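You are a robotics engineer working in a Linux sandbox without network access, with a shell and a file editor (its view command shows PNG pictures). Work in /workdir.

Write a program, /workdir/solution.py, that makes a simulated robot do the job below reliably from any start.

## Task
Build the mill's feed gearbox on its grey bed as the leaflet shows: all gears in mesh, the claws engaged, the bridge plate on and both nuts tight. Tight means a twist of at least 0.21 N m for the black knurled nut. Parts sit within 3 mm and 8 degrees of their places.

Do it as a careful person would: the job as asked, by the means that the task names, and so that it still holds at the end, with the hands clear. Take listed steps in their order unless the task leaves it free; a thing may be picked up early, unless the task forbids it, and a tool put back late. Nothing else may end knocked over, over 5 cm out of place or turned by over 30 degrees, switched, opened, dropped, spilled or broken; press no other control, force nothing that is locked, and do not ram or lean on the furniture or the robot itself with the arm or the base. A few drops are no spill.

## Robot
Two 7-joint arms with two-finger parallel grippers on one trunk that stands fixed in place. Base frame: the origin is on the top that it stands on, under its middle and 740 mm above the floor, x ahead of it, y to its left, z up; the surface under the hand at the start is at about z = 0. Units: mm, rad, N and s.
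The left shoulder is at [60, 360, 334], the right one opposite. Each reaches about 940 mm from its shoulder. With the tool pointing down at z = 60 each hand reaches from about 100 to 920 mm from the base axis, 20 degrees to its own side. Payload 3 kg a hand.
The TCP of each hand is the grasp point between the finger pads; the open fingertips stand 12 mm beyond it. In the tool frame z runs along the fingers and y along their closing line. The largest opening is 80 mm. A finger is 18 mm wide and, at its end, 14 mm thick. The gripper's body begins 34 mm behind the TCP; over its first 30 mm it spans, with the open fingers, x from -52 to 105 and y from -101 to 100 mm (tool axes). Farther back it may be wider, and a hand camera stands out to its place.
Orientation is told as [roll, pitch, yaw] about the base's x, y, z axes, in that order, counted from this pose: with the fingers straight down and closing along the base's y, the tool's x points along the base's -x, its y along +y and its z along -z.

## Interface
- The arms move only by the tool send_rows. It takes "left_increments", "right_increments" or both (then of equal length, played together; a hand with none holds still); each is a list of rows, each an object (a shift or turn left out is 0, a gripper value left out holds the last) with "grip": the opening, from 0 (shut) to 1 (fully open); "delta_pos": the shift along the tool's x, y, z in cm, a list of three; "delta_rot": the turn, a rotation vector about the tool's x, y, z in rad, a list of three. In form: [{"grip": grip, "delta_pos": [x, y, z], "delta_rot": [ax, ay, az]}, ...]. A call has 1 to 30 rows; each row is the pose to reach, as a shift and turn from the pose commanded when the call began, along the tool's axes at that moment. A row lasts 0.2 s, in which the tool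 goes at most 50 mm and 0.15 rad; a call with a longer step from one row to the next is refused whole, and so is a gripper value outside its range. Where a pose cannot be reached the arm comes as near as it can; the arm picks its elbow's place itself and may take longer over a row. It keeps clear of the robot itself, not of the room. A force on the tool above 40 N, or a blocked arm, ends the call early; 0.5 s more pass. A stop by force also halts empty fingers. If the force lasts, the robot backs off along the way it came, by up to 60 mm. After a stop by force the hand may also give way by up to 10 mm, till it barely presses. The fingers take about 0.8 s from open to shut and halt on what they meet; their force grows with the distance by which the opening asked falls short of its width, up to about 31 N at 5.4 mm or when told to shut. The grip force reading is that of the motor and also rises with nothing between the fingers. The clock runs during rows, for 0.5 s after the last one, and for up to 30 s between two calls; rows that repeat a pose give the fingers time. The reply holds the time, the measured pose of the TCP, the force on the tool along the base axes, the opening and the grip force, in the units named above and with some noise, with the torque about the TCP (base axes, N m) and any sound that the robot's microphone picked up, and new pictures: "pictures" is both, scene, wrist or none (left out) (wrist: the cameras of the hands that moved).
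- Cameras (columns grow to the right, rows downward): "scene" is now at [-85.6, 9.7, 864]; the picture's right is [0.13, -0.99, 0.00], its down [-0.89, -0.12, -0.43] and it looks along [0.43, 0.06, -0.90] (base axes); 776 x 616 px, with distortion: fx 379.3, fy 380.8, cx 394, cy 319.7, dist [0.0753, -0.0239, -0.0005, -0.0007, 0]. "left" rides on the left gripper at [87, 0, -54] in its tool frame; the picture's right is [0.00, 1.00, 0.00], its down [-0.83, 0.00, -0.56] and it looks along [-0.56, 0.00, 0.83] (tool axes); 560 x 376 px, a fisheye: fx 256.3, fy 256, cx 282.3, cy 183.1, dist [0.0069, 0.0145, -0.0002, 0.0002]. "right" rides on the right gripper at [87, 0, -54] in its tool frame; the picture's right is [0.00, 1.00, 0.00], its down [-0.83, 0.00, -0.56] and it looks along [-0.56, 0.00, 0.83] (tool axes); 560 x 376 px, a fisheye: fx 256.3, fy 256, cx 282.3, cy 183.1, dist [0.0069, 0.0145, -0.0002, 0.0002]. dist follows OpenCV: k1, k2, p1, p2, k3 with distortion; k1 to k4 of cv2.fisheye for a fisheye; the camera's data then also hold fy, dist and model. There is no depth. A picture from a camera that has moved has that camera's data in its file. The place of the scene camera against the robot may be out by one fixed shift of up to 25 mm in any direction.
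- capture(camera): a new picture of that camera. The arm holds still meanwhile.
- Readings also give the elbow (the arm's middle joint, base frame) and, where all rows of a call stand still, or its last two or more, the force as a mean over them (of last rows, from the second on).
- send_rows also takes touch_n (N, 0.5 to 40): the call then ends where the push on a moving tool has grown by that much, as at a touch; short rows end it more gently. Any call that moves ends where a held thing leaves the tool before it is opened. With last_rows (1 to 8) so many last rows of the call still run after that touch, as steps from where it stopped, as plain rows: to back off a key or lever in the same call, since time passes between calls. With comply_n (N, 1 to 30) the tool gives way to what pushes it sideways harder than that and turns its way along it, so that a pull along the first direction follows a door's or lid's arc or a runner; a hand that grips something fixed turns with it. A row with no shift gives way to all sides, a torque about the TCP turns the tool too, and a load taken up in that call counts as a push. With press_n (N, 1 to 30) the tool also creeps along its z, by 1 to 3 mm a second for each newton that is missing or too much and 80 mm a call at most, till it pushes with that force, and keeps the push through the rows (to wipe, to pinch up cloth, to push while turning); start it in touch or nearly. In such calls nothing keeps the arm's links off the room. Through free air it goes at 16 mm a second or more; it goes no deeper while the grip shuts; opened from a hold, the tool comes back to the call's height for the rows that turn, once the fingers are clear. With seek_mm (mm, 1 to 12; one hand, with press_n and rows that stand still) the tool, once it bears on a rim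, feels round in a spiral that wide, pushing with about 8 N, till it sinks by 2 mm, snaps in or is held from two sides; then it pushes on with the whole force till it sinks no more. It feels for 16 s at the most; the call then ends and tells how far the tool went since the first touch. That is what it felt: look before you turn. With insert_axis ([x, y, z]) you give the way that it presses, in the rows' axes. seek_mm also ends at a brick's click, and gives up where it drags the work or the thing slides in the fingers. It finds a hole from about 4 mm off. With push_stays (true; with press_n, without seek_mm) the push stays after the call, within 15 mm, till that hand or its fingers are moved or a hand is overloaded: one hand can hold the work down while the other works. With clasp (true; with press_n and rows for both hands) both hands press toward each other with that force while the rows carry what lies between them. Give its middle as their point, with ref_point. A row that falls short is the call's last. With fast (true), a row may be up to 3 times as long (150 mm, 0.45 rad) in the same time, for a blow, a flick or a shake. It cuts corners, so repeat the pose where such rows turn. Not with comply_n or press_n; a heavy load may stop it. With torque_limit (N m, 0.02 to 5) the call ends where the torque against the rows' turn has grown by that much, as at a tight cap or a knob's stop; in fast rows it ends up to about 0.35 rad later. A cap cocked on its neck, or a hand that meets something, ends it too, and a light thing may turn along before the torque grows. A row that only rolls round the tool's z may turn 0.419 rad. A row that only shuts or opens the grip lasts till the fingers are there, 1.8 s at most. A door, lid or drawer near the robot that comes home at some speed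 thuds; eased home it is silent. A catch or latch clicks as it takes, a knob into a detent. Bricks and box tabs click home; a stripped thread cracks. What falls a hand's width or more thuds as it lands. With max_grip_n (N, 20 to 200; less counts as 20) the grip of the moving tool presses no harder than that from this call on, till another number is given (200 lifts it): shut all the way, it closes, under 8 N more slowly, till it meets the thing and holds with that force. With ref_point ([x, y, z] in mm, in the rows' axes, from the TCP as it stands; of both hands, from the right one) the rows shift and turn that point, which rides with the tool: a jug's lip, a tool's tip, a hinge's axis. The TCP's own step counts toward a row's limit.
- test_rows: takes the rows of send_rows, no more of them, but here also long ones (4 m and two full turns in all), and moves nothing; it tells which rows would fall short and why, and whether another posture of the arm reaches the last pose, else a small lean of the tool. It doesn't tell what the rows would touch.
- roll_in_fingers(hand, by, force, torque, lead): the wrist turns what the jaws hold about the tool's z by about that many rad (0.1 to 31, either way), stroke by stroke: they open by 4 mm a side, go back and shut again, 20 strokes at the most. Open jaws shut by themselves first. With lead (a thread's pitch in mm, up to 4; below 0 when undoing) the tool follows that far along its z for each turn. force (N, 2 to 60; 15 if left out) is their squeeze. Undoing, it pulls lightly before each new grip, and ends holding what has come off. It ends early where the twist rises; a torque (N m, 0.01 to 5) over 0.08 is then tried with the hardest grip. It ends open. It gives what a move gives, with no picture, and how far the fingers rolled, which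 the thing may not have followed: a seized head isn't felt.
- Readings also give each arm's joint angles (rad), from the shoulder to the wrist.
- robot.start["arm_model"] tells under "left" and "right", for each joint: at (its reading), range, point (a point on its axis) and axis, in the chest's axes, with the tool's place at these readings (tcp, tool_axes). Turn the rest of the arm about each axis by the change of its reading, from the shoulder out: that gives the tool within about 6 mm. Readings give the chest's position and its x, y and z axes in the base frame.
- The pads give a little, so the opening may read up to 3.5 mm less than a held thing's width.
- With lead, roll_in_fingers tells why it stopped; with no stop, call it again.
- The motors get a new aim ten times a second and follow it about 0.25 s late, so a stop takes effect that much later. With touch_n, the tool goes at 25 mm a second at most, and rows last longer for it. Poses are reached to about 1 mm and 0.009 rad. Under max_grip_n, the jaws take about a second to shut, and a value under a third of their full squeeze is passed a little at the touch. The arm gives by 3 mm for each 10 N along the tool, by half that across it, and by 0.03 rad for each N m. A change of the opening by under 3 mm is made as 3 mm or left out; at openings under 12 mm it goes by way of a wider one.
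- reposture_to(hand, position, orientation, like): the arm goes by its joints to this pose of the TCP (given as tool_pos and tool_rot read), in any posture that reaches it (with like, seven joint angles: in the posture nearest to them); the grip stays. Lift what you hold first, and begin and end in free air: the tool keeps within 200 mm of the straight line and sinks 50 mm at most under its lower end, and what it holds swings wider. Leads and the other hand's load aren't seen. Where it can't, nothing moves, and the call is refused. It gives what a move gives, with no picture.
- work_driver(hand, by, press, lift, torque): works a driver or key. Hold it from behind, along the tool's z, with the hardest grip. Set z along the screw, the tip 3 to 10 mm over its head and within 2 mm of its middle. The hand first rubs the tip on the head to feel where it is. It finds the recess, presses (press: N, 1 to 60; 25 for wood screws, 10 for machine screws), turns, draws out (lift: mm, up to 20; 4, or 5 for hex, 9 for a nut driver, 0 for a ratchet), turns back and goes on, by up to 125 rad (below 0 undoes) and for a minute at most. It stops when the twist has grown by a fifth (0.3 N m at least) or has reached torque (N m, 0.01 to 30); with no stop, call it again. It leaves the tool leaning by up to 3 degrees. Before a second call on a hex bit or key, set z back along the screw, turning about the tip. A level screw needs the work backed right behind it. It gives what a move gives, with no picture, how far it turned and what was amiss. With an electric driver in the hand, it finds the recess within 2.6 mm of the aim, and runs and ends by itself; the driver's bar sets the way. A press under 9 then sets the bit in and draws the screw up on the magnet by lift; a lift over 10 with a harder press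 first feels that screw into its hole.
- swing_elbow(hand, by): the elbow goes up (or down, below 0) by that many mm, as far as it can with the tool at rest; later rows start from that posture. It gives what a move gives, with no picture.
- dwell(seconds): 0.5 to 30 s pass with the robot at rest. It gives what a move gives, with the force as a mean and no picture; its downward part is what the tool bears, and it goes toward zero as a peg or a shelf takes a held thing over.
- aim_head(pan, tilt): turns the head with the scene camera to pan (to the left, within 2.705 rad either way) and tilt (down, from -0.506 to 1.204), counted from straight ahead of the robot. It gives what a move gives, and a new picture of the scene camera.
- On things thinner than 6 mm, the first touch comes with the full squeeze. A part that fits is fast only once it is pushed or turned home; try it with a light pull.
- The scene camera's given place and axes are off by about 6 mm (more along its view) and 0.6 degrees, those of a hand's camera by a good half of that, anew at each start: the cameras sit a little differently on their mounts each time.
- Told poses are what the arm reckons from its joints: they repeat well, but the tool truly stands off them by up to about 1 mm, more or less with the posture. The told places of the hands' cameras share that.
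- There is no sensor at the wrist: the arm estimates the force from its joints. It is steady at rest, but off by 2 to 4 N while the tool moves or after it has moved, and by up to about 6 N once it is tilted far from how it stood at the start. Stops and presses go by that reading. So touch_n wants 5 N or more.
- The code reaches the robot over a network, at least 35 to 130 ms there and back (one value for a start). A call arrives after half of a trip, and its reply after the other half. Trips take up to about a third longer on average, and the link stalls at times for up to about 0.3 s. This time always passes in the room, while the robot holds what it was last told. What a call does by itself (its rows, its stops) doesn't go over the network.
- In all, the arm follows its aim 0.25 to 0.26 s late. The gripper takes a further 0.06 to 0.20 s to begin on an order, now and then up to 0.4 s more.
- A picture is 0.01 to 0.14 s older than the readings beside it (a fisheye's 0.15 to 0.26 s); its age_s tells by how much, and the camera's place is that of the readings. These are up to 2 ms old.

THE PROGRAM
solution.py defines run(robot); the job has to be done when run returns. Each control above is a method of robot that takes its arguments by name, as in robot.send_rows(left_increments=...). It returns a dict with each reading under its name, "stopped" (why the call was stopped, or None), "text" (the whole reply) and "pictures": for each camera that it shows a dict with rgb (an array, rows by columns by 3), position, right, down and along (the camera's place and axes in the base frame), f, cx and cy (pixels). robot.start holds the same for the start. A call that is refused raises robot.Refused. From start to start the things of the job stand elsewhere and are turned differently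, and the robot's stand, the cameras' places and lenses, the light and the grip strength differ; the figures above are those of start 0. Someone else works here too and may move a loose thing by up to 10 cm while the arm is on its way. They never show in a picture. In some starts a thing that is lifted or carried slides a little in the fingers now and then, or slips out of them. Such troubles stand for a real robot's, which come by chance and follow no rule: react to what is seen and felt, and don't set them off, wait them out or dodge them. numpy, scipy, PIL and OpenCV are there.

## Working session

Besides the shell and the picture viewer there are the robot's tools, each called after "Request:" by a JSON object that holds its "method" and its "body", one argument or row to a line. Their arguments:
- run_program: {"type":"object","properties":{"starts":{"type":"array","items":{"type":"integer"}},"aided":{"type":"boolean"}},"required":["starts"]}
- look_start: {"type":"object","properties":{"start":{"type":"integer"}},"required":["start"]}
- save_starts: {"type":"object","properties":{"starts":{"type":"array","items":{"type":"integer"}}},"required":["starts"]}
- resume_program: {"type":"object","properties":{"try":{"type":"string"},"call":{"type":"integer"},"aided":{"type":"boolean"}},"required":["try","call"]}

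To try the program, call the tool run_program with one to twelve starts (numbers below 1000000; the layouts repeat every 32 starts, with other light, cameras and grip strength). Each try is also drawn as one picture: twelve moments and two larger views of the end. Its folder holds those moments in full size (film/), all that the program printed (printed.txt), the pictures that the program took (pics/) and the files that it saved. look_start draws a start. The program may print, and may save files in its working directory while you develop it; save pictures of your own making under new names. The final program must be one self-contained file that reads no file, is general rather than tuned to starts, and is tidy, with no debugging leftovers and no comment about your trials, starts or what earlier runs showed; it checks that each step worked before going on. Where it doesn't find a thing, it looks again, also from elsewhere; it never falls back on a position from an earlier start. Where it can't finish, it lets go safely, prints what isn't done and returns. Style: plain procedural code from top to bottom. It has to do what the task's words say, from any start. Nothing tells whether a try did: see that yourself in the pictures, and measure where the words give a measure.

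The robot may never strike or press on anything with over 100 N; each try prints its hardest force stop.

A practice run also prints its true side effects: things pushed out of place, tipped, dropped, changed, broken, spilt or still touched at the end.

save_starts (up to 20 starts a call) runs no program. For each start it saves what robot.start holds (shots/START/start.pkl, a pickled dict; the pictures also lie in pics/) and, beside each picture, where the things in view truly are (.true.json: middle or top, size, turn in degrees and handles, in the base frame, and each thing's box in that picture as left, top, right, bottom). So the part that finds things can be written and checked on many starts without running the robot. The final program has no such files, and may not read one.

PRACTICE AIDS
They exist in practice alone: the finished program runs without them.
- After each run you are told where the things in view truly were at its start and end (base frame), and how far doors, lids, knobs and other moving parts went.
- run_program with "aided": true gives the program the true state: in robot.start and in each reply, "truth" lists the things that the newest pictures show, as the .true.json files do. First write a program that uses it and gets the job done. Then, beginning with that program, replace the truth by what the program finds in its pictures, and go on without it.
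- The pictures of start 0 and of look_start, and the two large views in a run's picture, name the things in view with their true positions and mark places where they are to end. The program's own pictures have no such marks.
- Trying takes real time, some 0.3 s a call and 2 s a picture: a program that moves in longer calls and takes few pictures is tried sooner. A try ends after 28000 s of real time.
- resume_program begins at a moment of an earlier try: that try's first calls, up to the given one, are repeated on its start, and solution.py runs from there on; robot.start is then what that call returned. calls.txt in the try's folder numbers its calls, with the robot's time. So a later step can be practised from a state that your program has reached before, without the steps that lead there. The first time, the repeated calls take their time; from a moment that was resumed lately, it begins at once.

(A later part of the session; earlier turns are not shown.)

```bash
cd /workdir && sed -n 1,330p src/g_steps.py
```

```text
# ---------------------------------------------------------------- picking up

def make_grip(width, tilt, foot, later, spin=0., askew=0., risk=0.):
    """A grip tells the part's width, the hand's tilt, where the part's foot is in the tool's axes, the hand's tilt and
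    the part's lean when it is put down again, how far the part's yaw is ahead of the hand's once the fingers are shut,
    by how much the fingers turn the part as they shut, a cost for how unsure it is, and the span that the open fingers must clear."""
    return dict(width=width, tilt=tilt, foot=foot, later=later, spin=spin, askew=askew, risk=risk + 10 * abs(askew),
                span=width / np.cos(askew) + 18 * np.tan(abs(askew)))


def least_height(tilt):
    """The height of the TCP at which the finger tips, the plug or the camera come close to what the part rests on."""
    sin, cos = np.sin(tilt), np.cos(tilt)
    return max(1.5 + 9 * abs(sin) + 12 * cos, 5 + 52 * sin - 44 * cos, 5 - 106 * sin - 42 * cos)


def standing_grips(thing, tilt):
    """Tilted fingers reach as far down as straight ones. A tall part can also be taken by its very top,
    one that is hard to reach by the fingers' foremost corners, and the plate anywhere near its middle."""
    kind, sin, cos = thing['kind'], abs(np.sin(tilt)), np.cos(tilt)
    holds = [(width, height, 0., 0., 0.) for width, height, steepest in THINGS[kind]['grips'] if abs(tilt) <= steepest]
    width, height, _ = THINGS[kind]['grips'][0]
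    if height_of(kind) > 40 and abs(tilt) < .4:
        holds.append((width, height_of(kind) + 3, 0., 0., 12.))
    if height_of(kind) > 40 and tilt > .75:
        holds.append((width, height - 4, -7., 0., 7.))
    if kind in SMALL_PARTS and -.5 < tilt < 0:
        holds.append((width, height - 4, 10., 0., 7.))
    if kind == 'plate' and holds:
        holds = [(width, height, ahead, spin, .08 * abs(ahead)) for ahead in np.arange(-60., 61., 20.) for spin in (0., np.pi)]
    return [make_grip(width, tilt, tool_axes(0., tilt).T @ (ahead - max(12 * sin - 9 * cos, 0), 0.,
                                                            -max(height + 9 * sin + 12 * cos - 12, least_height(tilt))),
                      (tilt, 0.), spin, risk=risk)
            for width, height, ahead, spin, risk in holds]


def lying_grips(thing, tilt):
    """A part that lies or leans is taken by its sides or its ends, if need be askew. Where the hand can tilt far enough,
    as with its camera dipped toward the part's top, it stands the part up; else it lays it flat elsewhere."""
    shape, lean, length = THINGS[thing['kind']], thing['lean'], height_of(thing['kind'])
    girth, height, _ = max(shape['grips'])
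    height, flat = min(height, length - 4), np.pi / 2 - shape['lying'][1]
    sides = [(girth, length, along, way) for along in {height, max(height - 25, length / 2)} for way in (0., np.pi)]
    ends = [(length, girth, length / 2, way) for way in (-np.pi / 2, np.pi / 2) if lean == flat]
    holds = [(width, along, spin, askew, tilt, flat) for width, across, along, spin in sides + ends
             for askew in (0., .3, -.3, .6, -.6) if abs(askew) < .6 * np.arctan2(across, width) and (lean > 1 or not askew)]
    holds += [(girth, height, spin, 0., hand_tilt, 0.) for hand_tilt in (tilt, *(() if tilt else DIPS)) for spin in (0., np.pi)]
    grips = []
    for width, along, spin, askew, hand_tilt, later_lean in holds:
        line, yaw = axes_of(thing)[:, 2], thing['yaw'] - spin + askew
        axes, later_tilt = tool_axes(yaw, hand_tilt), hand_tilt + np.cos(spin) * (later_lean - lean)
        lift = max(least_height(hand_tilt) - shape['lying'][0] - along * line[2], max(shell(thing['kind']))[0] - 28, 0)
        back = abs(np.sin(spin)) * (12 * np.sin(hand_tilt) + 9 * np.cos(hand_tilt) - 8)
        foot = axes.T @ -(along * line + lift * UP + back * heading(yaw))
        if lift < 11 + 2 * abs(hand_tilt) and -.45 < later_tilt < 1.4 and min(foot[2], foot[2] + length * line @ axes[:, 2]) > -30:
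            grips.append(make_grip(width, hand_tilt, foot, (later_tilt, later_lean), spin, askew, .08 * abs(foot[0])))
    return grips


def leaning_grips(thing, tilt):
    """An axle that leans in its hole is taken from any side: the fingers set it straight as far as it leans toward one of them."""
    grips = []
    for spin in ALL_YAWS[::2]:
        kept, lost = thing['lean'] * np.cos(spin), thing['lean'] * abs(np.sin(spin))
        grips += [dict(grip, tilt=tilt, spin=spin, span=grip['span'] + 2 * lost * height_of('axle'), risk=grip['risk'] + 20 * lost)
                  for grip in standing_grips(thing, tilt - kept)[:1]]
    return grips


def upturned_grips(thing, tilt):
    """A steeply tilted hand can tip a part that is upside down onto its side; else it can only put it elsewhere."""
    radius, bottom, top = max(shell(thing['kind']))
    height = height_of(thing['kind'])
    foot = (-max(12 * np.sin(tilt) - 9 * np.cos(tilt), 0), 0., height - max(height - (bottom + top) / 2 + 3, least_height(tilt)))
    later = (max(tilt - np.pi / 2, -.4 - radius / 130), np.pi / 2) if tilt > .8 else (tilt, np.pi)
    return [make_grip(2 * radius - .5, tilt, tool_axes(0., tilt).T @ foot, later)]


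def grips_for(thing, tilt):
    """All grips in that tilt, with a name, the fingers' opening, and how far aslant and aside the hand comes down.
    Where it cannot choose its yaw, the fingers may come down barely opened. For a part that stands on the mat a tilted hand
    may come down aslant, and one finger may rake a small part to the hand's middle."""
    lean = thing['lean']
    maker = standing_grips if not lean else leaning_grips if lean <= STAND_PLAY else lying_grips if is_lying(thing) else upturned_grips
    entries = [(FINGER_ROOM, 0., 0.)]
    if has_direction(thing):
        entries.append((NARROW_ROOM, 0., 0.))
    elif thing['place'][2] == 0:
        slants = (0., .45 * np.sign(tilt)) if abs(tilt - .1) > .5 else (0.,)
        asides = (0., -22., 22.) if thing['kind'] in SMALL_PARTS else (0.,)
        entries = [(50. if aside else FINGER_ROOM, slant, aside) for slant in slants for aside in asides]
    return [dict(grip, opening=grip['span'] + room, slant=slant, aside=aside,
                 risk=grip['risk'] + 6 * (room < FINGER_ROOM) + 8 * bool(slant) + 14 * bool(aside),
                 name=(grip['tilt'], grip['spin'], grip['askew'], grip['width'] + room, round(grip['foot'][0]), slant, aside))
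            for grip in maker(thing, tilt) for room, slant, aside in entries]


def has_direction(thing):
    return thing['kind'] == 'plate' or is_lying(thing)


def ways_to_part(hand, points, thing, grip):
    yaws = [thing['yaw'] - grip['spin'] + grip['askew']] if has_direction(thing) else ALL_YAWS
    return ways_to(hand, points, thing['place'], grip['foot'] + (0., grip['aside'], 0.), grip['opening'], grip['tilt'], yaws, grip['slant'])


def ways_to_seat(hand, points, step, grip):
    (kind, along, seat), (tilt, lean) = step, grip['later']
    if lean or (abs(tilt) > .4 and kind == 'nut') or (step, hand, tilt) in S['unreached']:
        return []
    yaws = [S['bed'][hand][2] - grip['spin']] if kind == 'plate' else ALL_YAWS
    return ways_to(hand, points, on_bed(hand, along, seat), grip['foot'], grip['width'] + RELEASE_ROOM, tilt, yaws)


def best_plan(step, parts, after=()):
    """The easiest way to get one of these parts for a step, now or after other steps,
    as (cost, part, hand, grip, whether it can go straight to its seat)."""
    choices = [(hand, thing, obstacles(hand, thing, after)) for hand in S['hands'] for thing in parts]
    plans = []
    for tilt in TILTS:
        for hand, thing, points in choices:
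            for grip in grips_for(thing, tilt):
                at_part = [] if (hand, grip['name']) in thing['failed'] else ways_to_part(hand, points, thing, grip)
                if at_part:
                    at_seat = ways_to_seat(hand, points, step, grip)
                    cost = at_part[0][0] + grip['risk'] + sum(5 + 10 * (name[1] == grip['spin']) for _, name in thing['failed'])
                    cost += min(at_seat[0][0], DETOUR_COST) / 2 if at_seat else DETOUR_COST * (1 + grip['later'][1])
                    plans.append((cost, thing, hand, grip, bool(at_seat)))
        if plans and min(plan[0] for plan in plans) < .5 * DETOUR_COST + 14 * abs(tilt):
            break
    return min(plans, key=lambda plan: plan[0], default=None)


def aim_at(thing, hand, grip):
    """Goes to a part, measures it and brings the hand right over it. Returns the TCP's place in that grip,
    or None where the way is barred or the part is not as was thought."""
    planned = dict(thing)
    if not come_over(hand, ways_to_part(hand, obstacles(hand, thing), thing, grip), grip['slant']):
        return thing['failed'].add((hand, grip['name']))
    set_opening(hand, grip['opening'] or 40.)
    D['tag'] = 'high_' + thing['kind'][:5]; D['info'] = dict(thing)  #DBG
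    follow_moves(look(hand))
    if apart(thing['place'], planned['place']) > 12:
        return None
    z = min(top_of(thing) + (100 if thing['kind'] == 'plate' else 45), APPROACH_HEIGHT)
    move(hand, above(*S['aim'][hand], z, grip['slant']))
    if S['reading']['stopped']:
        return thing['failed'].add((hand, grip['name']))
    D['tag'] = 'low_' + thing['kind'][:5]; D['info'] = dict(thing)  #DBG
    if not measure(look(hand), thing):
        failed = thing['failed'] | {(hand, grip['name'])}
        find_again(thing)
        if apart(thing['place'], planned['place']) < 12:
            thing['failed'] = failed
        return None
    if abs(wrap(thing['yaw'] - planned['yaw'])) > .3:
        return None
    axes = turn(UP, thing['yaw'] - planned['yaw']) @ S['aim'][hand][1]
    grasp = thing['place'] - axes @ (grip['foot'] + (0., grip['aside'], 0.))
    move(hand, above(grasp, axes, z, grip['slant']), axes)
    return grasp


def close_on(hand, grasp, top, grip):
    """Lowers the open fingers round a part, a little to one side where they touch something, and shuts them."""
    axes = S['aim'][hand][1]
    for shift in (0., .9, -.9, 1.8, -1.8):
        goal = grasp + shift * axes[:, 1]
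        move(hand, above(goal, axes, max(top + 17, BED_TOP + 16, grasp[2] + 4), grip['slant']))
        if S['reading']['stopped']:
            break
        arrived = move(hand, goal, step=3., touch_n=8) or pose(hand)[0][2] < grasp[2] + 2
        if not arrived: log('   TOUCHED', shift, pose(hand)[0] - grasp, bool(S['reading']['stopped']))  #DBG
        if arrived:
            set_opening(hand, 0.)
            log('   grip', hand, 'width', opening(hand), pose(hand)[0] - grasp)  #DBG
            return grip['width'] - 5 < opening(hand) < grip['width'] + 2.5
        if not S['reading']['stopped']:
            break
        move(hand, at_height(pose(hand)[0], pose(hand)[0][2] + 4))
    return False


def pick(thing, hand, grip):
    """Takes a part. Tells whether the hand holds it."""
    grasp = aim_at(thing, hand, grip)
    if grasp is None:
        return False
    gripped = close_on(hand, grasp, top_of(thing), grip)
    pos, axes = pose(hand)
    missed = opening(hand) < 3
    if gripped:
        foot = axes.T @ (thing['place'] - pos)
        foot[1] = 0. if grip['askew'] else grip['foot'][1]
        S['held'] = dict(grip, thing=thing, hand=hand, width=opening(hand), foot=foot, points=(cloud(thing)[::7] - pos) @ axes)
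    else:
        log('   PICK FAILED', pose(hand)[0] - grasp, S['reading']['stopped'], opening(hand))  #DBG
        thing['failed'].add((hand, grip['name']))
        set_opening(hand, grip['opening'])
    move(hand, above(*S['aim'][hand], APPROACH_HEIGHT, grip['slant']))
    if missed:
        find_again(thing)
    return gripped


# ---------------------------------------------------------------- dragging

def foot_under_tips(kind, tilt, offset=0.):
    """Where a part's foot is in the tool's axes when the finger tips rest on its top, that far from its middle."""
    return (-9 * np.sign(tilt), 0., 12.) - tool_axes(0., tilt).T @ (offset, 0., height_of(kind))


def dragging_grips(thing, tilt):
    """The shut finger tips rest on the top of a wide part, at its middle or near its hub's rim."""
    kind = thing['kind']
    holds = ([(0., spin) for spin in ALL_YAWS[::6]] if kind == 'plate' else
             [(offset, 0.) for offset in {0., np.sign(tilt) * (THINGS[kind]['body'][-1][0] - 4)}])
    return [dict(make_grip(0., tilt, foot_under_tips(kind, tilt, offset), None, spin), opening=0., slant=0., aside=0., name=('drag', spin, tilt, offset))
            for offset, spin in holds]


def best_drag(step, thing, hand, points, pos, axes):
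    """The shift, free for the part and for the hand in that pose, after which the part is easiest to take, or None."""
    home, edge = thing['place'], cloud(thing)[::5, :2]
    tree, shifts = KDTree(np.vstack([cloud(other) for other in others_than(thing)] + [S['clutter']])[:, :2]), []
    for direction in RING[::3]:
        for distance in np.arange(5., 61., 5.):
            shift = distance * direction
            if tree.query(edge + shift[:2])[0].min() < 4 or gaps(points, pos + shift, axes, 0.).min() <= 0 or not posture(hand, pos + shift, axes):
                break
            if distance in (15, 30, 60):
                thing['place'] = home + shift
                plan = best_plan(step, [thing])
                shifts += [(plan[0] + distance / 10, shift)] if plan else []
    thing['place'] = home
    return min(shifts, key=lambda entry: entry[0], default=(0., None))[1]


def drag(step, thing):
    """Slides a wide, low part that no grip fits to a place where one does. Tells whether there was a way to try."""
    if thing['lean'] or thing['kind'] not in ('plate', 'steel gear', 'brass gear', 'cream gear'):
        return False
    for tilt, hand in [(tilt, hand) for tilt in TILTS for hand in S['hands']]:
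        points = obstacles(hand, thing)
        for grip in dragging_grips(thing, tilt):
            ways = [] if (hand, grip['name']) in thing['failed'] else ways_to_part(hand, points, thing, grip)
            if not ways or best_drag(step, thing, hand, points, *ways[0][1:]) is None:
                continue
            log('DRAG', thing['kind'], thing['place'], hand, grip['name'], 'cost %.1f' % ways[0][0], 't', S['reading']['t'])  #DBG
            spot = aim_at(thing, hand, grip)
            shift = None if spot is None else best_drag(step, thing, hand, points, spot, S['aim'][hand][1])
            if shift is not None:
                set_opening(hand, 0.)
                move(hand, spot + 15 * UP)
                move(hand, spot - 4 * UP, step=1., touch_n=6)
                log('   on top', pose(hand)[0] - spot, S['reading'][hand + '_wrist_force'], 'shift', shift)  #DBG
                move(hand, rest=3, press_n=DRAG_PRESS, insert_axis=downward(hand))
                log('   pressed', pose(hand)[0] - spot, S['reading'][hand + '_wrist_force'])  #DBG
                move(hand, pose(hand)[0] + shift, step=3., press_n=DRAG_PRESS, insert_axis=downward(hand))
                log('   dragged', pose(hand)[0] - spot, S['reading'][hand + '_wrist_force'], lost_truth(thing))  #DBG
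                thing['place'] = thing['place'] + at_height(pose(hand)[0] - spot, 0.)
                find_again(thing)
            elif spot is not None:
                thing['failed'].add((hand, grip['name']))
            return True
    return False


# ---------------------------------------------------------------- putting down

def let_go(hand):
    width, S['held'] = S['held']['width'], None
    set_opening(hand, width + RELEASE_ROOM)
    rise(hand)


def free_places(hand, thing, points, yaws):
    """Where a part can lie on the open mat, as (place, yaw), the roomiest and handiest first."""
    places = floor_grid((400, S['bed'][hand][1]), 160, 420, 20.).reshape(-1, 3)
    reach = {arm: np.linalg.norm(places - at_height(shoulder(arm), 0), axis=1) for arm in S['hands']}
    awkward = sum(np.maximum(np.abs(distance - 510) - 170, 0) * (1. if arm == hand else .2) for arm, distance in reach.items())
    tree, found = KDTree(points[:, :2]), []
    for yaw in yaws:
        edge = cloud(dict(thing, place=np.zeros(3), yaw=yaw))[::11]
        room = tree.query((places[:, None] + edge)[..., :2], distance_upper_bound=70.)[0].min(1)
        cost = np.maximum(70 - room, 0) + awkward + .03 * np.linalg.norm(places - S['aim'][hand][0], axis=1)
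        found += [(cost[index], places[index], yaw) for index in np.flatnonzero(room > 12)]
    return [(place, yaw) for _, place, yaw in sorted(found, key=lambda entry: entry[0])]


def can_be_stood_up(hand, points, thing):
    return any(ways_to_part(hand, points, thing, grip) for grip in grips_for(thing, 0.) if not grip['later'][1])


def put_down(hand):
    """Puts the held part on a free place of the mat; one that is to lie, so that it can be stood up from there."""
    held = S['held']
    thing, foot, (tilt, lean) = held['thing'], held['foot'], held['later']
    resting = dict(thing, lean=lean)
    rest = posed(thing, np.zeros(3), 0., lean)['place'][2] if lean else 0.
    z = max(least_height(tilt) - 2 + (tool_axes(0., tilt) @ foot)[2], rest)
    yaws = ALL_YAWS[::2] if thing['kind'] == 'plate' else np.pi + np.arange(-1.3, 1.4, .65) if is_lying(resting) else [0.]
    points, tries = obstacles(hand, thing, STEPS[:-3]), 0
    for place, yaw in free_places(hand, resting, points, yaws)[:400]:
        ways = ways_to(hand, points, at_height(place, z), foot, held['width'] + FINGER_ROOM + 10, tilt,
                       [yaw - held['spin']] if has_direction(resting) else ALL_YAWS)
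        if not ways or ways[0][0] > DETOUR_COST:
            continue
        if is_lying(resting) and not can_be_stood_up(hand, points, dict(resting, place=at_height(place, rest), yaw=yaw)):
            continue
        if come_over(hand, ways):
            carry(hand, foot, at_height(place, z + 20))
            lower(hand, foot, place, z - (3 if z == rest else 0), 1.)
            thing.update(place=at_height(place_of(hand, foot), rest), yaw=yaw, lean=lean, failed=set())
            log('   put down', thing['kind'], thing['place'], 'yaw %.2f lean %.2f cost %.1f' % (yaw, lean, ways[0][0]), 'z', z)  #DBG
            return let_go(hand)
        tries += 1
        if tries == 4:
            break
    raise Stuck('no free place to put the %s down' % thing['kind'])


# ---------------------------------------------------------------- setting in

def entry_height(step):
    kind, along, _ = step
    return BED_TOP if kind == 'axle' else STUD_TOP if kind == 'plate' or along in STUD_PLACES else AXLE_TOP


def feel_for_hole(hand):
```

```bash
cd /workdir && sed -n 330,630p src/g_steps.py; cat build.py; cat src/y_dbg.py src/z_drop.py
```

```text
def feel_for_hole(hand):
    """Feels round in a spiral till the held part sinks. Returns where its foot then is."""
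    move(hand, rest=4, press_n=9, seek_mm=4, insert_axis=downward(hand))
    log('   SEEK', place_of(hand, S['held']['foot']), S['reading']['t'], S['reading']['stopped'])  #DBG
    return place_of(hand, S['held']['foot'])


def can_turn(hand, points, place, axes):
    """Whether the hand has room and a posture with the held part at that place and these axes."""
    pos = place - axes @ S['held']['foot']
    return bool(posture(hand, pos, axes)) and gaps(points, pos, axes, S['held']['width'] + RELEASE_ROOM).min() > 0


def slide_on(hand, step):
    """Lowers the held part, feeling for its hole where it meets a rim and turning it where teeth or claws meet end on.
    Tells whether it is far enough on to be let go; one that has slid down in the fingers seems a little high."""
    kind, along, seat = step
    goal, foot, axes = on_bed(hand, along, seat), S['held']['foot'], S['aim'][hand][1]
    points, (lowest, highest, angles) = obstacles(hand, S['held']['thing']), TURNS.get(kind, (0., 0., ()))
    turns = [turn(UP, angle) @ axes for angle in angles if can_turn(hand, points, goal, turn(UP, angle) @ axes)]
    carry(hand, foot, at_height(goal, entry_height(step) + 12))
    felt_at = []
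    while True:
        z = lower(hand, foot, goal, seat - 1.5)
        high, vain = z > seat + MOST_SLIDE, sum(abs(height - z) < 2 for height in felt_at)
        if turns and (lowest < z - seat < highest or high and vain):
            carry(hand, foot, at_height(goal, z + 3))
            carry(hand, foot, at_height(goal, z + 3), turns.pop(0))
        elif high and vain < 2 and len(felt_at) < 4:
            felt_at.append(z)
            goal = feel_for_hole(hand)
            carry(hand, foot, goal + UP)
        else:
            return not high or z < entry_height(step) - 12


def free_turn(hand, step, way):
    """How far the hand can turn that way about the upright with a nut."""
    pos, axes = S['aim'][hand]
    points, angles = obstacles(hand, S['held']['thing']), []
    for angle in way * np.arange(.25, 1.51, .25):
        if not can_turn(hand, points, on_bed(hand, *step[1:]), turn(UP, angle) @ axes):
            break
        angles.append(angle)
    while angles and not can_reach(hand, *[(pos, turn(UP, angle) @ axes) for angle in angles]):
        angles.pop()
    return angles[-1] if angles else 0.


def stroke(hand, axes):
    """Turns the nut till the hand has these axes, following the thread down."""
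    pos, before = S['aim'][hand]
    move(hand, pos - wrap(yaw_of(before) - yaw_of(axes)) * THREAD_PITCH / (2 * np.pi) * UP, axes)
    log('   stroke %.2f' % wrap(yaw_of(before) - yaw_of(pose(hand)[1])), pose(hand)[0], (S['reading']['stopped'] or '')[:40], S['reading'][hand + '_wrist_force'], S['reading'][hand + '_torque'], S['reading'][hand + '_grasp_force'])  #DBG


def start_nut(hand, step, first, last):
    """Sets the held nut on its stud, turns it once and pulls lightly to feel whether the thread has caught."""
    goal, foot = on_bed(hand, step[1], STUD_TOP + 10), S['held']['foot']
    for _ in range(4):
        carry(hand, foot, goal)
        carry(hand, foot, goal, first)
        if lower(hand, foot, goal, STUD_TOP - 4, 1.) > STUD_TOP + 1:
            goal = at_height(feel_for_hole(hand), goal[2])
        stroke(hand, last)
        pos = pose(hand)[0]
        caught = not move(hand, pos + 6 * UP, step=.7, touch_n=10)
        log('   pull', caught, pose(hand)[0] - pos, S['reading'][hand + '_wrist_force'])  #DBG
        if caught:
            move(hand, pos)
            return True
    return False


def tighten(hand, sweep):
    """Turns on in small steps, and counts how often the fingers are forced apart over a corner of the knurl.
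    A free nut follows them; only a tight one makes them slip, at a twist of 0.3 to 0.5 N m."""
    slips, narrowest, (pos, first) = 0, opening(hand), S['aim'][hand]
    widths = []  #DBG
    for angle in np.arange(.09, sweep, .09):
        move(hand, pos, turn(UP, -angle) @ first)
        widths.append(opening(hand))  #DBG
        if opening(hand) > narrowest + .4:
            slips, narrowest = slips + 1, opening(hand)
        narrowest = min(narrowest, opening(hand))
    log('   tighten', slips, widths)  #DBG
    return slips


def screw_on(hand, step):
    """Runs the held nut down, stroke by stroke, and tightens it. Tells whether its thread caught."""
    _, along, seat = step
    foot = S['held']['foot']
    carry(hand, foot, on_bed(hand, along, STUD_TOP + 10))
    first, last = (turn(UP, free_turn(hand, step, way)) @ S['aim'][hand][1] for way in (1, -1))
    sweep = wrap(yaw_of(first) - yaw_of(last))
    if sweep < .7 or not start_nut(hand, step, first, last):
        return False
    place, slips = place_of(hand, foot), 0
    for turned in np.arange(sweep, 60., sweep):
        z = STUD_TOP - 1 - turned * THREAD_PITCH / (2 * np.pi)
        set_opening(hand, S['held']['width'] + RELEASE_ROOM)
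        carry(hand, foot, at_height(place, max(z, seat)), first)
        move(hand, width=0., rest=4, max_grip_n=NUT_GRIP)
        if z > seat + .3:
            stroke(hand, last)
        else:
            slips += tighten(hand, sweep)
        if slips >= 4:
            log('   turned %.1f' % turned, slips)  #DBG
            break
    move(hand, rest=1, max_grip_n=200)
    if slips < 4:
        let_go(hand)
        raise Stuck('the nut does not get tight')
    return True


def height_on_pin(hand, thing, step):
    """Looks at a step's pin from close by. Returns the height of the part's foot on it, or None if it is not there."""
    kind, along, seat = step
    middle, reach = (seat + entry_height(step)) / 2, (entry_height(step) - seat) / 2 + 2
    over = on_bed(hand, along, max(seat + height_of(kind) + 35, STUD_TOP + 30))
    if not come_over(hand, ways_to(hand, obstacles(hand, thing), over, np.zeros(3), 80., .2, ALL_YAWS)):
        return None
    move(hand, over, width=80., rest=2)
    D['tag'] = 'pin_' + kind[:5]; D['info'] = dict(thing)  #DBG
    view = look(hand)
    trial = dict(thing, place=on_bed(hand, along, middle), yaw=0., lean=0.)
    trial['place'], score = fit_edges([view], trial, [UP], reach)
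    inner, outer, top = THINGS[kind]['face']
    face = sample(likeness(view, THINGS[kind]['colour']), project(view, trial['place'] + top * UP + (inner + outer) / 2 * RING))
    log('   ON PIN', kind, trial['place'], '%.2f %.2f' % (score, face.mean()), tr(over, kind))  #DBG
    return trial['place'][2] if score > .45 and face.mean() > .1 else None


def feel_height(hand, thing, step, likely):
    """Sets the finger tips on a part, astride its pin. Returns the height of its foot, or the likely one where the hand has no room."""
    kind, along, seat = step
    goal, points = on_bed(hand, along, seat), obstacles(hand, thing)
    width = 0. if kind == 'axle' else sum(radius for radius, _ in THINGS[kind]['rims'][-2:])
    for tilt in TILTS:
        foot = foot_under_tips(kind, tilt)
        if come_over(hand, ways_to(hand, points, goal, foot, width, tilt, ALL_YAWS)):
            set_opening(hand, width)
            carry(hand, foot, at_height(goal, entry_height(step) + 4))
            z = lower(hand, foot, goal, seat - 7)
            log('   FELT', kind, 'tilt', tilt, '%.1f' % (z - seat), 'likely %.1f' % (likely - seat))  #DBG
            if width:
                set_opening(hand, width + RELEASE_ROOM)
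            rise(hand)
            return z
    return likely


def note_height(hand, thing, step, z):
    """A part that is above its seat is to be taken again, and one that is not there is looked for."""
    _, along, seat = step
    if z < seat - 6:
        thing.update(place=on_bed(hand, along), lean=0., failed=set())
        return find_again(thing)
    loose = z > seat + 2.5
    thing.update(place=on_bed(hand, along, z if loose else seat), yaw=S['bed'][hand][2], lean=0., loose=loose)


def settle(hand, thing, step):
    """Looks and feels whether a part that was lost over its pin has fallen home."""
    z = height_on_pin(hand, thing, step)
    if z is None:
        find_again(thing)
    else:
        note_height(hand, thing, step, STUD_TOP - 1 if thing['kind'] == 'nut' else feel_height(hand, thing, step, z))


def set_in(hand, step):
    """Takes the held part to its place, brings it home, lets go and feels it from above. Where it can't, the part is still held."""
    held, (kind, _, seat) = S['held'], step
    thing = held['thing']
    if not come_over(hand, ways_to_seat(hand, obstacles(hand, thing), step, held)):
        return S['unreached'].add((step, hand, held['later'][0]))
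    if D['aided']: D['tag'] = 'held_' + step[0][:5]; D['info'] = dict(S['held']); look(hand); held_error(hand)  #DBG
    if not (screw_on if kind == 'nut' else slide_on)(hand, step):
        return rise(hand)
    z = place_of(hand, held['foot'])[2]
    let_go(hand)
    note_height(hand, thing, step, seat if kind in ('plate', 'nut') else feel_height(hand, thing, step, z))


# ---------------------------------------------------------------- the job

def loose_parts(kind):
    return [thing for thing in S['things'] if thing['kind'] == kind and thing['loose']]


def fetch(step, parts, aside=False):
    """Makes one try at one of these parts: it goes to its seat, or to a handier place. One that has gone astray
    comes first, since it may be in the way. Tells whether the step is done."""
    astray = [thing for thing in parts if thing['lean'] or thing['place'][2] > STAND_FLOOR]
    plan = best_plan(step, astray) or best_plan(step, parts)
    if plan is None:
        if not any(drag(step, thing) for thing in parts):
            plan_afresh(step, parts)
        return False
    cost, thing, hand, grip, direct = plan
    log(step, hand, grip['name'], thing['place'], 'lean %.2f' % thing['lean'], 'cost %.1f' % cost, direct, 't', S['reading']['t'])  #DBG
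    fallen = thing['lean'] > 0
    try:
        if not pick(thing, hand, grip) and is_on_pin(thing):
            settle(hand, thing, step)
        if S['held'] and direct and not aside:
            set_in(hand, step)
        if S['held']:
            put_down(hand)
            if fallen:
                find_again(thing)
    except Dropped:
        place, S['held'] = place_of(hand, S['held']['foot']), None
        log('DROPPED', thing['kind'], place, S['reading']['t'], S['reading']['stopped'])  #DBG
        thing.update(place=at_height(place, 0.), lean=0., failed=set())
        set_opening(hand, grip['width'] + RELEASE_ROOM)
        rise(hand)
        if apart(place, on_bed(hand, step[1])) < 25 and thing['kind'] != 'plate':
            settle(hand, thing, step)
        else:
            find_again(thing)
    return not thing['loose']


def plan_afresh(step, parts):
    """Forgets the ways that failed with these parts, to try them once more."""
    if not any(thing['failed'] for thing in parts):
        raise Stuck('no way to take the ' + step[0])
    for thing in parts:
        thing['failed'] = set()
    S['unreached'].clear()


def make_room():
    """Moves those parts to an open place that the growing gearbox would keep the hand from."""
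    last_steps = {step[0]: number for number, step in enumerate(STEPS) if step[0] != 'axle'}
    for kind, number in last_steps.items():
        for thing in loose_parts(kind):
            for _ in range(20):
                later = best_plan(STEPS[number], [thing], STEPS[:number])
                if not later or later[0] > 1.5 * DETOUR_COST: log('later', kind, thing['place'], later and later[0])  #DBG
                if later and later[0] < 1.5 * DETOUR_COST:
                    break
                if best_plan(STEPS[number], [thing]):
                    fetch(STEPS[number], [thing], aside=True)
                elif not drag(STEPS[number], thing):
                    break


def clear_hands():
    hand = S['working']
    if S['held']:
        try:
            put_down(hand)
        except (Stuck, Dropped):
            if S['held']:
                lower(hand, np.zeros(3), pose(hand)[0], 14.)
                let_go(hand)
    if hand:
        withdraw(hand)
        rise(hand, 280.)


def begin(robot):
    S.clear()
    S.update(robot=robot, reading=robot.start, model=robot.start['arm_model'], chest=np.array(robot.start['chest position']),
             mount={hand: MOUNT for hand in HANDS}, mat={}, bed={}, views=[], things=[], working=None,
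             hands=[], clutter=np.zeros((0, 3)), held=None, unreached=set())
    S['aim'] = {hand: pose(hand) for hand in HANDS}


def run(robot):
    begin(robot)
    D['aided'] = 'truth' in robot.start and D['held']  #DBG
    to_do = list(STEPS)
    try:
        survey()
        take_stock()
        map_clutter()
        save('survey')  #DBG
        while to_do:
            if len(STEPS) - len(to_do) in (0, len(AXLE_PLACES)):
                make_room()
            if not any(fetch(to_do[0], loose_parts(to_do[0][0])) for _ in range(40)):
                raise Stuck('the %s could not be set in' % to_do[0][0])
            to_do.pop(0)
            save('step%d' % (len(STEPS) - len(to_do)))  #DBG
        print('The gearbox is built.')
    except (Stuck, robot.Refused) as trouble:
        print('Stopped: %s. Not done: %s.' % (trouble, ', '.join(kind for kind, _, _ in to_do)))
    clear_hands()
import sys,glob,re
mode=sys.argv[1]
s=''.join(open(f).read() for f in sorted(glob.glob('/workdir/src/[a-h]_*.py')))
if mode=='final':
    s=''.join(l for l in s.splitlines(True) if '#DBG' not in l).rstrip()+'\n'
else:
    s=s.rstrip()+'\n\n\n'+open('/workdir/src/y_dbg.py').read()
    if mode!='dbg': s+=open(f'/workdir/src/z_{mode}.py').read()
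open('/workdir/solution.py','w').write(s)
compile(s,'solution.py','exec'); print(len(s.splitlines()),'lines')
import dis,builtins,types
ns={}; code=compile(s,'solution.py','exec'); exec(code,ns)
used=set()
def walk(c):
    for i in dis.get_instructions(c):
        if i.opname in('LOAD_GLOBAL','LOAD_NAME'):
            used.add(i.argval)
            if i.argval not in ns and not hasattr(builtins,i.argval): print('UNDEFINED',i.argval,'in',c.co_name)
    for k in c.co_consts:
        if isinstance(k,types.CodeType): walk(k)
walk(code)
if mode=='final': print('unused:',[n for n in ns if n not in used and not n.startswith('__') and n!='run'])
np.set_printoptions(precision=2, suppress=True, linewidth=200)
D = dict(n=0, tag='v', truth={}, log=None, held=False, aided=False)
def log(*a):
    if D['log'] is None: D['log'] = open('log.txt', 'w')
    print(*a, file=D['log'], flush=True)
def keep(hand, picture):
    r = S['reading']
    for t in r.get('truth') or []:
        D['truth'][(t['name'], *t['centre'][:2])] = t
    pickle.dump(dict(pic=picture, truth=r.get('truth'), pose=pose(hand), hand=hand, mount=S['mount'][hand], bed=S['bed'].get(hand), info=D.get('info'),
                     things=S['things'], mat=S['mat'].get(hand),
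                     r={k: v for k, v in r.items() if k not in ('pictures', 'truth')}), open(f"v{D['n']:03d}_{D['tag']}.pkl", 'wb'))
    D['n'] += 1


NM={'flanged bush':'bush','short spacer':'spacer','blue pillar':'pillar','black knurled nut':'nut','bridge plate':'plate','steel axle':'axle','axle stand':'stand'}
def terr(thing, T=None):
    T = T or D['truth'].values()
    return min([apart(middle_of(thing), t['centre']) for t in T if NM.get(t['name'], t['name']) == thing['kind']] or [-1])
def save(name):
    log('SAVE', name, 't', S['reading']['t'])
    pickle.dump({k: v for k, v in S.items() if k not in ('robot', 'views', 'reading')}, open(name + '.state', 'wb'))
def restore(robot, path):
    S.update(pickle.load(open('/workdir/runs/' + path + '.state', 'rb')), robot=robot, reading=robot.start, views=[])


def tr(goal, kind):
    return [(t['centre'],t['foot_top_z'],t['tilt'],t['yaw']) for t in S['reading'].get('truth') or [] if apart(t['centre'],goal)<12 and NM.get(t['name'],t['name'])==kind]
def held_error(hand):
    kind=S['held']['thing']['kind']; pos,axes=pose(hand)
    T=[t for t in S['reading'].get('truth') or [] if NM.get(t['name'],t['name'])==kind and np.linalg.norm(t['centre']-pos)<90]
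    if T:
        e=turn(UP,yaw_of(axes)).T@(T[0]['centre']-place_of(hand,S['held']['foot'])-UP*height_of(kind)/2)
        log('   SLID' if np.abs(e).max()>1.8 or T[0]['tilt']>1.5 and kind!='steel gear' else '   held',kind,e,'tilt',T[0]['tilt'],'width %.1f'%(opening(hand)-S['held']['width']))


def lost_truth(thing):
    known = [o for o in others_than(thing) if o['kind'] == thing['kind']]
    return [(t['centre'], t['tilt']) for t in S['reading'].get('truth') or [] if NM.get(t['name'], t['name']) == thing['kind'] and all(apart(t['centre'], middle_of(o)) > 8 for o in known)]


_rise = rise
RNG = np.random.default_rng()
P_DROP = .45
def rise(hand, z=APPROACH_HEIGHT):
    held = S['held']
    if held and not held.get('judged'):
        held['judged'] = True
        thing = held['thing']
        if not thing.get('was_dropped') and RNG.random() < P_DROP:
            thing['was_dropped'] = True
            pos = S['aim'][hand][0]
            up = RNG.uniform(15, 110)
            log('LET FALL', thing['kind'], 'from %.0f' % up)
            move(hand, at_height(pos, pos[2] + up))
            if up > 25 and RNG.random() < .4:
                move(hand, S['aim'][hand][0] + 12 * heading(RNG.uniform(0, 7)))
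            S['held'] = None
            set_opening(hand, held['width'] + 4)
            S['held'] = held
            set_opening(hand, 0.)
    _rise(hand, z)
```

```bash
cd /workdir && cat src/c_see.py src/d_fit.py src/e_survey.py
```

```text
# ---------------------------------------------------------------- pictures

def make_view(hand, picture, pos, axes):
    """A hand camera's picture, with its colours told against those of the green mat."""
    logs = np.log(cv2.GaussianBlur(picture['rgb'].astype(np.float32), (0, 0), .7) + 4)
    smooth = cv2.GaussianBlur(logs, (0, 0), 2)
    green = (2 * smooth[..., 1] - smooth[..., 0] - smooth[..., 2] > .28) & (smooth[..., 1] > 3.3)
    green[:, :40] = green[:, -40:] = green[310:] = False
    if green.sum() > 8000 or hand not in S['mat']:
        S['mat'][hand] = np.median(smooth[green] if green.any() else smooth.reshape(-1, 3), 0)
    logs -= S['mat'][hand]
    colours = np.dstack([logs.mean(2), logs[..., 0] - logs[..., 1], logs[..., 2] - logs[..., 1]])
    view = dict(hand=hand, pos=pos, axes=axes, colours=colours, dist=np.array(picture['dist']),
                focal=np.array([picture['f'], picture['fy']]), centre=np.array([picture['cx'], picture['cy']]))
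    view['open'] = open_pixels(view)
    return view


def camera_place(view):
    pos, axes = S['mount'][view['hand']]
    return view['pos'] + view['axes'] @ pos, view['axes'] @ axes


def project(view, points):
    pos, axes = camera_place(view)
    seen = (points - pos) @ axes
    off = np.hypot(seen[..., 0], seen[..., 1]) + 1e-9
    angle = np.arctan2(off, seen[..., 2])
    bent = angle * np.polyval(np.r_[view['dist'][::-1], 1.], angle ** 2)
    return seen[..., :2] * (bent / off)[..., None] * view['focal'] + view['centre']


def open_pixels(view):
    """The part of the picture that is inside the lens and not hidden by the hand."""
    mask = np.zeros(view['colours'].shape[:2], np.float32)
    cv2.circle(mask, np.int32(view['centre']), 275, 1, -1)
    mask[:2] = mask[308:] = 0
    inner = S['reading'][view['hand'] + '_gripper_width'] / 2
    for side in (-1, 1):
        corners = np.array([(x, side * y, z) for x in (-14, 14)
                            for y, z in ((inner - 4, 16), (inner + 18, 16), (inner + 31, -20), (inner - 4, -34))])
        outline = cv2.convexHull(np.int32(project(view, view['pos'] + corners @ view['axes'].T)))
        cv2.fillConvexPoly(mask, outline, 0)
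    return mask


def sample(image, pixels):
    flat = np.float32(pixels).reshape(-1, pixels.shape[-2], 2)
    values = cv2.remap(image, flat[..., 0], flat[..., 1], cv2.INTER_LINEAR)
    return values.reshape(pixels.shape[:-1] + image.shape[2:])


def likeness(view, colour):
    middle, spread = COLOURS[colour]
    return np.exp(-.5 * (((view['colours'] - np.float32(middle)) / np.float32(spread)) ** 2).sum(2))


def shows(view, point, radius):
    return sample(view['open'], project(view, point + radius * RING)).mean() > .9


# ---------------------------------------------------------------- finding things by their colour

def mosaic(views, colour, grid, z):
    """How much the level z looks like that colour, mostly as the nearest views show it."""
    total, weight = np.zeros((2,) + grid.shape[:2], np.float32)
    points = grid + z * UP
    for view in views:
        pixels = project(view, points)
        distance = np.linalg.norm(points - camera_place(view)[0], axis=2)
        share = np.float32(sample(view['open'], pixels) * (400 / np.maximum(distance, 300)) ** 6)
        total += share * sample(likeness(view, colour), pixels)
        weight += share
    return total / (weight + .01)


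def mean_over(image, mask):
    return cv2.filter2D(image, -1, np.float32(mask) / max(mask.sum(), 1), borderType=cv2.BORDER_CONSTANT)


def round_scores(views, kind, grid):
    """For each place, how much a standing part of that kind seems to be there."""
    part, cell = THINGS[kind], grid[1, 0, 0] - grid[0, 0, 0]
    inner, outer, z = part['face']
    reach = cell * np.ceil((outer + 12) / cell)
    radius = np.linalg.norm(floor_grid((0, 0), reach, reach, cell), axis=2)
    top = mosaic(views, part['colour'], grid, z)
    score = mean_over(top, (radius >= inner) & (radius <= outer))
    score -= .8 * mean_over(top, (radius > outer + 5) & (radius < outer + 11))
    score -= .4 * mean_over(top, radius < min(inner, 8.5) - 2)
    return score


def long_scores(views, kind, grid, yaws):
    """For each place, how much a flat thing of that kind seems to be there, and how it is turned."""
    size, cell = np.array(THINGS[kind]['size']), grid[1, 0, 0] - grid[0, 0, 0]
    reach = cell * np.ceil((size[0] / 2 + 20) / cell)
    around = floor_grid((0, 0), reach, reach, cell)
    top = mosaic(views, THINGS[kind]['colour'], grid, size[2])
    scores = []
    for yaw in yaws:
        out = np.abs(around @ turn(UP, yaw))[..., :2] - size[:2] / 2
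        beside, beyond = (out[..., 0] < 0) & (abs(out[..., 1] - 6) < 4), (out[..., 1] < 0) & (abs(out[..., 0] - 6) < 4)
        scores.append(mean_over(top, out.max(2) < 0) - .5 * mean_over(top, beside) - .3 * mean_over(top, beyond))
    return np.max(scores, 0), np.array(yaws)[np.argmax(scores, 0)]


def peaks(score, grid, count, spacing=20.):
    """The best places of a score map, as (score, place, index)."""
    score, found = score.copy(), []
    for _ in range(count):
        index = np.unravel_index(score.argmax(), score.shape)
        found.append((float(score[index]), grid[index].copy(), index))
        score[np.linalg.norm(grid - grid[index], axis=2) < spacing] = -9
    return found


# ---------------------------------------------------------------- measuring things by their edges

def best_place(score, centre, directions, reach, steps=(1., .3, .1)):
    """Searches along these directions, from coarse to fine, for the place with the highest score."""
    for step in steps:
        count = np.ceil(reach / step)
        offsets = np.stack(np.meshgrid(*[np.arange(-count, count + 1) * step] * len(directions)), -1)
        places = centre + offsets.reshape(-1, len(directions)) @ np.array(directions)
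        scores = score(places)
        centre, reach = places[scores.argmax()], step
    return centre, float(scores.max())


def change_between(view, before, after):
    """The change of colour from one set of pixels to another, zero where they are hidden."""
    change = sample(view['colours'], after) - sample(view['colours'], before)
    return change * (sample(view['open'], before) * sample(view['open'], after) > .99)[..., None]


def edge_strength(view, before, after):
    return np.tanh(np.linalg.norm(change_between(view, before, after) * np.float32([1., 1.5, 1.5]), axis=-1) / .3)


def find_hole(view, near, radius, reach):
    """The middle of a dark round hole in a level face, and its contrast."""
    pixel_size = np.linalg.norm(near - camera_place(view)[0]) / view['focal'][0]
    for margin in (.4 * radius, pixel_size):
        def darkness(places):
            inside, outside = (project(view, places[:, None] + r * RING) for r in (radius - margin, radius + margin))
            return change_between(view, inside, outside)[..., 0].mean(1)
        near, contrast = best_place(darkness, near, LEVEL, reach)
        reach = 1.
    return near, contrast


def outline(thing, eye):
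    """Points on those edges of a round thing that show from the eye, counted from its foot, and the edges' directions."""
    shape, axes = THINGS[thing['kind']], axes_of(thing)
    eye = (eye - thing['place']) @ axes
    points = [radius * RING + z * UP for radius, z in shape['rims']]
    directions = [np.cross(UP, RING)] * len(points)
    for radius, bottom, top in shape['body']:
        heights = np.arange(bottom + 3, top - 2, 3.)[:, None] * UP
        for side in (-1, 1):
            points.append(heights + radius * heading(bearing(eye) + side * np.arccos(radius / max(np.hypot(*eye[:2]), radius))))
            directions.append(np.tile(UP, (len(heights), 1)))
    points, directions = np.vstack(points), np.vstack(directions)
    rays = points[:, None] + np.arange(2., 60., 1.5)[:, None] * eye / np.linalg.norm(eye)
    off_axis, along = np.hypot(rays[..., 0], rays[..., 1]), rays[..., 2]
    hidden = np.any([(off_axis < radius - .5) & (along > bottom + .5) & (along < top - 1) for radius, bottom, top in shape['body']], (0, 2))
    return points[~hidden] @ axes.T, directions[~hidden] @ axes.T


def fit_edges(views, thing, directions, reach):
    """The place, within reach along these directions, at which a round thing's edges show best, and how well."""
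    outlines = []
    for view in views:
        points, along = outline(thing, camera_place(view)[0])
        along = project(view, thing['place'] + points + along) - project(view, thing['place'] + points)
        outlines.append((view, points, along[:, ::-1] * (1, -1) / (np.linalg.norm(along, axis=1, keepdims=True) + 1e-9)))

    def sharpness(places):
        scores = []
        for view, points, across in outlines:
            pixels = project(view, places[:, None] + points)
            scores.append(edge_strength(view, pixels - across, pixels + across).mean(1))
        return np.min(scores, 0)
    return best_place(sharpness, thing['place'], directions, reach)


def fit_plate(view, plate):
    """Measures the plate's place, and which way round it lies, by its holes. Tells whether enough of them showed."""
    holes = [(along - BED_MIDDLE, HOLE_RADIUS) for along in AXLE_PLACES] + [(along - BED_MIDDLE, 4.3) for along in STUD_PLACES]
    top = plate['place'] + height_of('plate') * UP
    for yaw in (plate['yaw'], plate['yaw'] + np.pi):
        found = [(along, *find_hole(view, top + along * heading(yaw), radius, 6.)) for along, radius in holes]
        found = [(along, *place) for along, place, contrast in found if contrast > .3]
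        if len(found) >= 3:
            alongs, places = np.array(found)[:, :1], np.array(found)[:, 1:]
            line = heading(bearing(((alongs - alongs.mean()) * places).sum(0)))
            middles = places - alongs * line
            log('   plate holes', alongs.ravel(), np.ptp(middles, axis=0))  #DBG
            if np.ptp(middles, axis=0).max() < 2.5:
                plate.update(place=at_height(np.median(middles, 0), plate['place'][2]), yaw=bearing(line))
                return True
    return False


# ---------------------------------------------------------------- looking round

def look_round(hand, spots):
    views = []
    for spot in spots:
        pos, axes = around_shoulder(hand, *spot)
        if S['bed']:
            pos[0] = min(pos[0], S['bed'][hand][0] + WALL_DISTANCE - 150)
            if abs(pos[1] - S['bed'][hand][1]) > KIT_REACH + 100:
                continue
        if travel(hand, pos, axes):
            views.append(look(hand))
    return views


def look_over_bench():
    return [view for hand in S['hands'] for view in look_round(hand, NEAR_SPOTS + FAR_SPOTS)]


def find_bed():
    grid = floor_grid((300, 0), 300, 900, 3.)
    for shift in (0., .25):
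        for hand in HANDS:
            S['views'] += look_round(hand, [(inward + shift, *rest) for inward, *rest in NEAR_SPOTS])
        scores, yaws = long_scores(S['views'], 'bed', grid, np.pi / 2 + np.arange(-.5, .51, .05))
        score, place, index = peaks(scores, grid, 1)[0]
        log('bed', score, place, yaws[index])  #DBG
        if score > .4:
            S['bed'] = {hand: np.r_[place[:2], yaws[index]] for hand in HANDS}
            return
    raise Stuck('the bed was not found')


def fit_mount(hand, views):
    """Fits how a camera really sits on its hand, and where the bed is, to the bed's holes in these views."""
    def misses(values, sightings):
        S['mount'][hand] = MOUNT[0] + values[:3], MOUNT[1] @ cv2.Rodrigues(values[3:6])[0]
        S['bed'][hand] = values[6:]
        errors = [project(view, on_bed(hand, along, BED_TOP)) - pixel for view, along, pixel in sightings]
        return np.r_[np.ravel(errors) / .3, values[:3] / 4, values[3:6] / .008]

    values = np.r_[np.zeros(6), S['bed'][hand]]
    for reach in (22., 8., 3.):
        sightings = []
        for view in views:
            for along in AXLE_PLACES:
                place, contrast = find_hole(view, on_bed(hand, along, BED_TOP), HOLE_RADIUS, reach)
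                if contrast > .12 and sample(view['open'], project(view, place + 8 * RING)).min() > .99:
                    sightings.append((view, along, project(view, place)))
        if len(sightings) < 9:
            return False
        values = least_squares(misses, values, loss='soft_l1', x_scale='jac', args=(sightings,)).x
    errors = np.abs(misses(values, sightings)[:-6]) * .3
    log('mount', hand, len(sightings), values[:3], values[3:6] * 1000, values[6:8], round(values[8], 4), 'px', np.percentile(errors, [50, 90, 100]))  #DBG
    return np.median(errors) < .5


def orient_bed(hand, views):
    """The studs stand at unequal distances from the middle axle; they tell which end of the bed is which."""
    evidence = [sum(fit_edges([view], dict(kind='stud', place=on_bed(hand, way * along, BED_TOP), yaw=0., lean=0.), LEVEL, 1.)[1]
                    for view in views for along in STUD_PLACES) for way in (1, -1)]
    log('studs', hand, evidence)  #DBG
    if evidence[1] > evidence[0]:
        S['bed'][hand] = S['bed'][hand] + (0., 0., np.pi)


def calibrate(hand):
    """Looks at the bed's holes from places along it, with the hand turned all ways. Tells whether the fit is good."""
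    views = []
    for shift in (0., .35):
        for twist, along, z in ((-1.8, -70, 145), (-1.1, 70, 215), (-.4, 70, 145), (.3, -70, 215),
                                (1., -70, 145), (1.7, 70, 145), (2.4, 0, 215), (3., 0, 145)):
            line = on_bed(hand, along) - shoulder(hand)
            pos, axes = around_shoulder(hand, SIDE[hand] * bearing(line), np.clip(np.hypot(*line[:2]), 340, 740), z)
            if travel(hand, pos, turn(UP, SIDE[hand] * (twist + shift)) @ axes):
                views.append(look(hand))
        if fit_mount(hand, views):
            orient_bed(hand, views)
            S['views'] += views[1::2]
            return True
    return False


def survey():
    """Finds the bed, calibrates the arms that reach it, and takes pictures of all the bench around it."""
    find_bed()
    for hand in HANDS[::-1]:
        if apart(on_bed(hand, 0.), shoulder(hand)) < 800 and calibrate(hand):
            S['hands'].append(hand)
            S['views'] += look_round(hand, FAR_SPOTS)
    if not S['hands']:
        raise Stuck("the bed's holes could not be measured")
    S['views'] = [view for view in S['views'] if view['hand'] in S['hands']]


# ---------------------------------------------------------------- what stands where

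def best_spot(views, kind, grid, others, near=None):
    """The likeliest place on the grid for a loose thing of that kind, clear of the others, as (score, place, yaw)."""
    if is_flat(kind):
        scores, yaws = long_scores(views, kind, grid, np.arange(0, np.pi, .05))
    else:
        scores, yaws = round_scores(views, kind, grid), np.zeros(grid.shape[:2])
    for other in others:
        scores[footprint(other, grid, 7.)] = -1
    scores[np.abs(grid[..., 1] - on_bed(S['hands'][0], 0.)[1]) > KIT_REACH] -= .3
    if near is not None:
        scores[np.linalg.norm(grid - near, axis=2) > 9] = -1
    score, place, index = peaks(scores, grid, 1)[0]
    return score, place, yaws[index]


def take_stock():
    """Lists the bed and the kit's parts, the most distinct kinds first."""
    hand = S['hands'][0]
    for kind in ('bed', 'lugs'):
        add_thing(kind, on_bed(hand, BED_MIDDLE), S['bed'][hand][2], loose=False)
    for along in STUD_PLACES:
        add_thing('stud', on_bed(hand, along, BED_TOP), loose=False)
    grid = floor_grid((290, S['bed'][hand][1]), 290, KIT_REACH + 60, 2.)
    for kind in ('stand', 'plate', 'cream gear', 'steel gear', 'brass gear', 'bush', 'bush', 'bush',
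                 'pillar', 'pillar', 'spacer', 'black gear', 'nut', 'nut'):
        score, place, yaw = best_spot(S['views'], kind, grid, S['things'])
        add_thing(kind, place, yaw)
        log('stock', kind, place, '%.2f' % score, 'err %.1f' % terr(S['things'][-1]))  #DBG
        if kind == 'stand':
            for along in STAND_PLACES:
                add_thing('axle', at_height(place + along * heading(yaw), STAND_FLOOR))
    S['stock'] = [dict(thing) for thing in S['things']]


def map_clutter():
    """Whatever else hides the mat from all sides is in the way, and so is the wall. Leaflets lean away from their foot."""
    cell, levels = 8., np.array([3., 15., 28., 42., 56., 70., 90., 115., 145., 180., 220.])
    bed = on_bed(S['hands'][0], 0.)
    grid = floor_grid((480, bed[1]), 256, KIT_REACH + 200, cell)
    points = grid + levels[:, None, None, None] * UP
    solid = np.ones(points.shape[:-1], bool)
    for view in S['views']:
        mat = cv2.erode(np.float32(likeness(view, 'mat') > .2) * view['open'], np.ones((3, 3)))
        solid &= sample(mat, project(view, points)) < .5
    solid[5:] = np.logical_and.accumulate(solid[5:])
    for thing in S['things']:
        solid[:, footprint(thing, grid, 22.)] = False
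    for hand in HANDS:
        solid[3:, np.linalg.norm(grid - at_height(shoulder(hand), 0), axis=2) < 260] = False
    height = (solid * (1.15 * levels + 6)[:, None, None]).max(0)
    beyond_mat = (grid[..., 0] <= 480) & (np.convolve(solid[0].all(0), np.ones(11), 'same') > 0)
    height[beyond_mat] = np.minimum(height[beyond_mat], 60.)
    for row in np.flatnonzero(grid[:, 0, 0] > 480):
        height[row] = np.minimum(height[row], height[row - 1] + 1.45 * cell + 4 * (height[row - 1] == 0))
    height = np.maximum(height, cv2.dilate(height * (height > 60), np.ones((1, 5))))
    layers = [grid[height > z] + np.minimum(height[height > z], z + 20)[:, None] * UP for z in np.arange(0., 270., 20.)]
    wall = [(bed[0] + WALL_DISTANCE, y, z) for y in np.arange(-1000., 1000., 25.) for z in np.arange(0., 600., 25.)]
    S['clutter'] = np.vstack(layers + [wall])
    S['height'] = (grid, height)  #DBG
```

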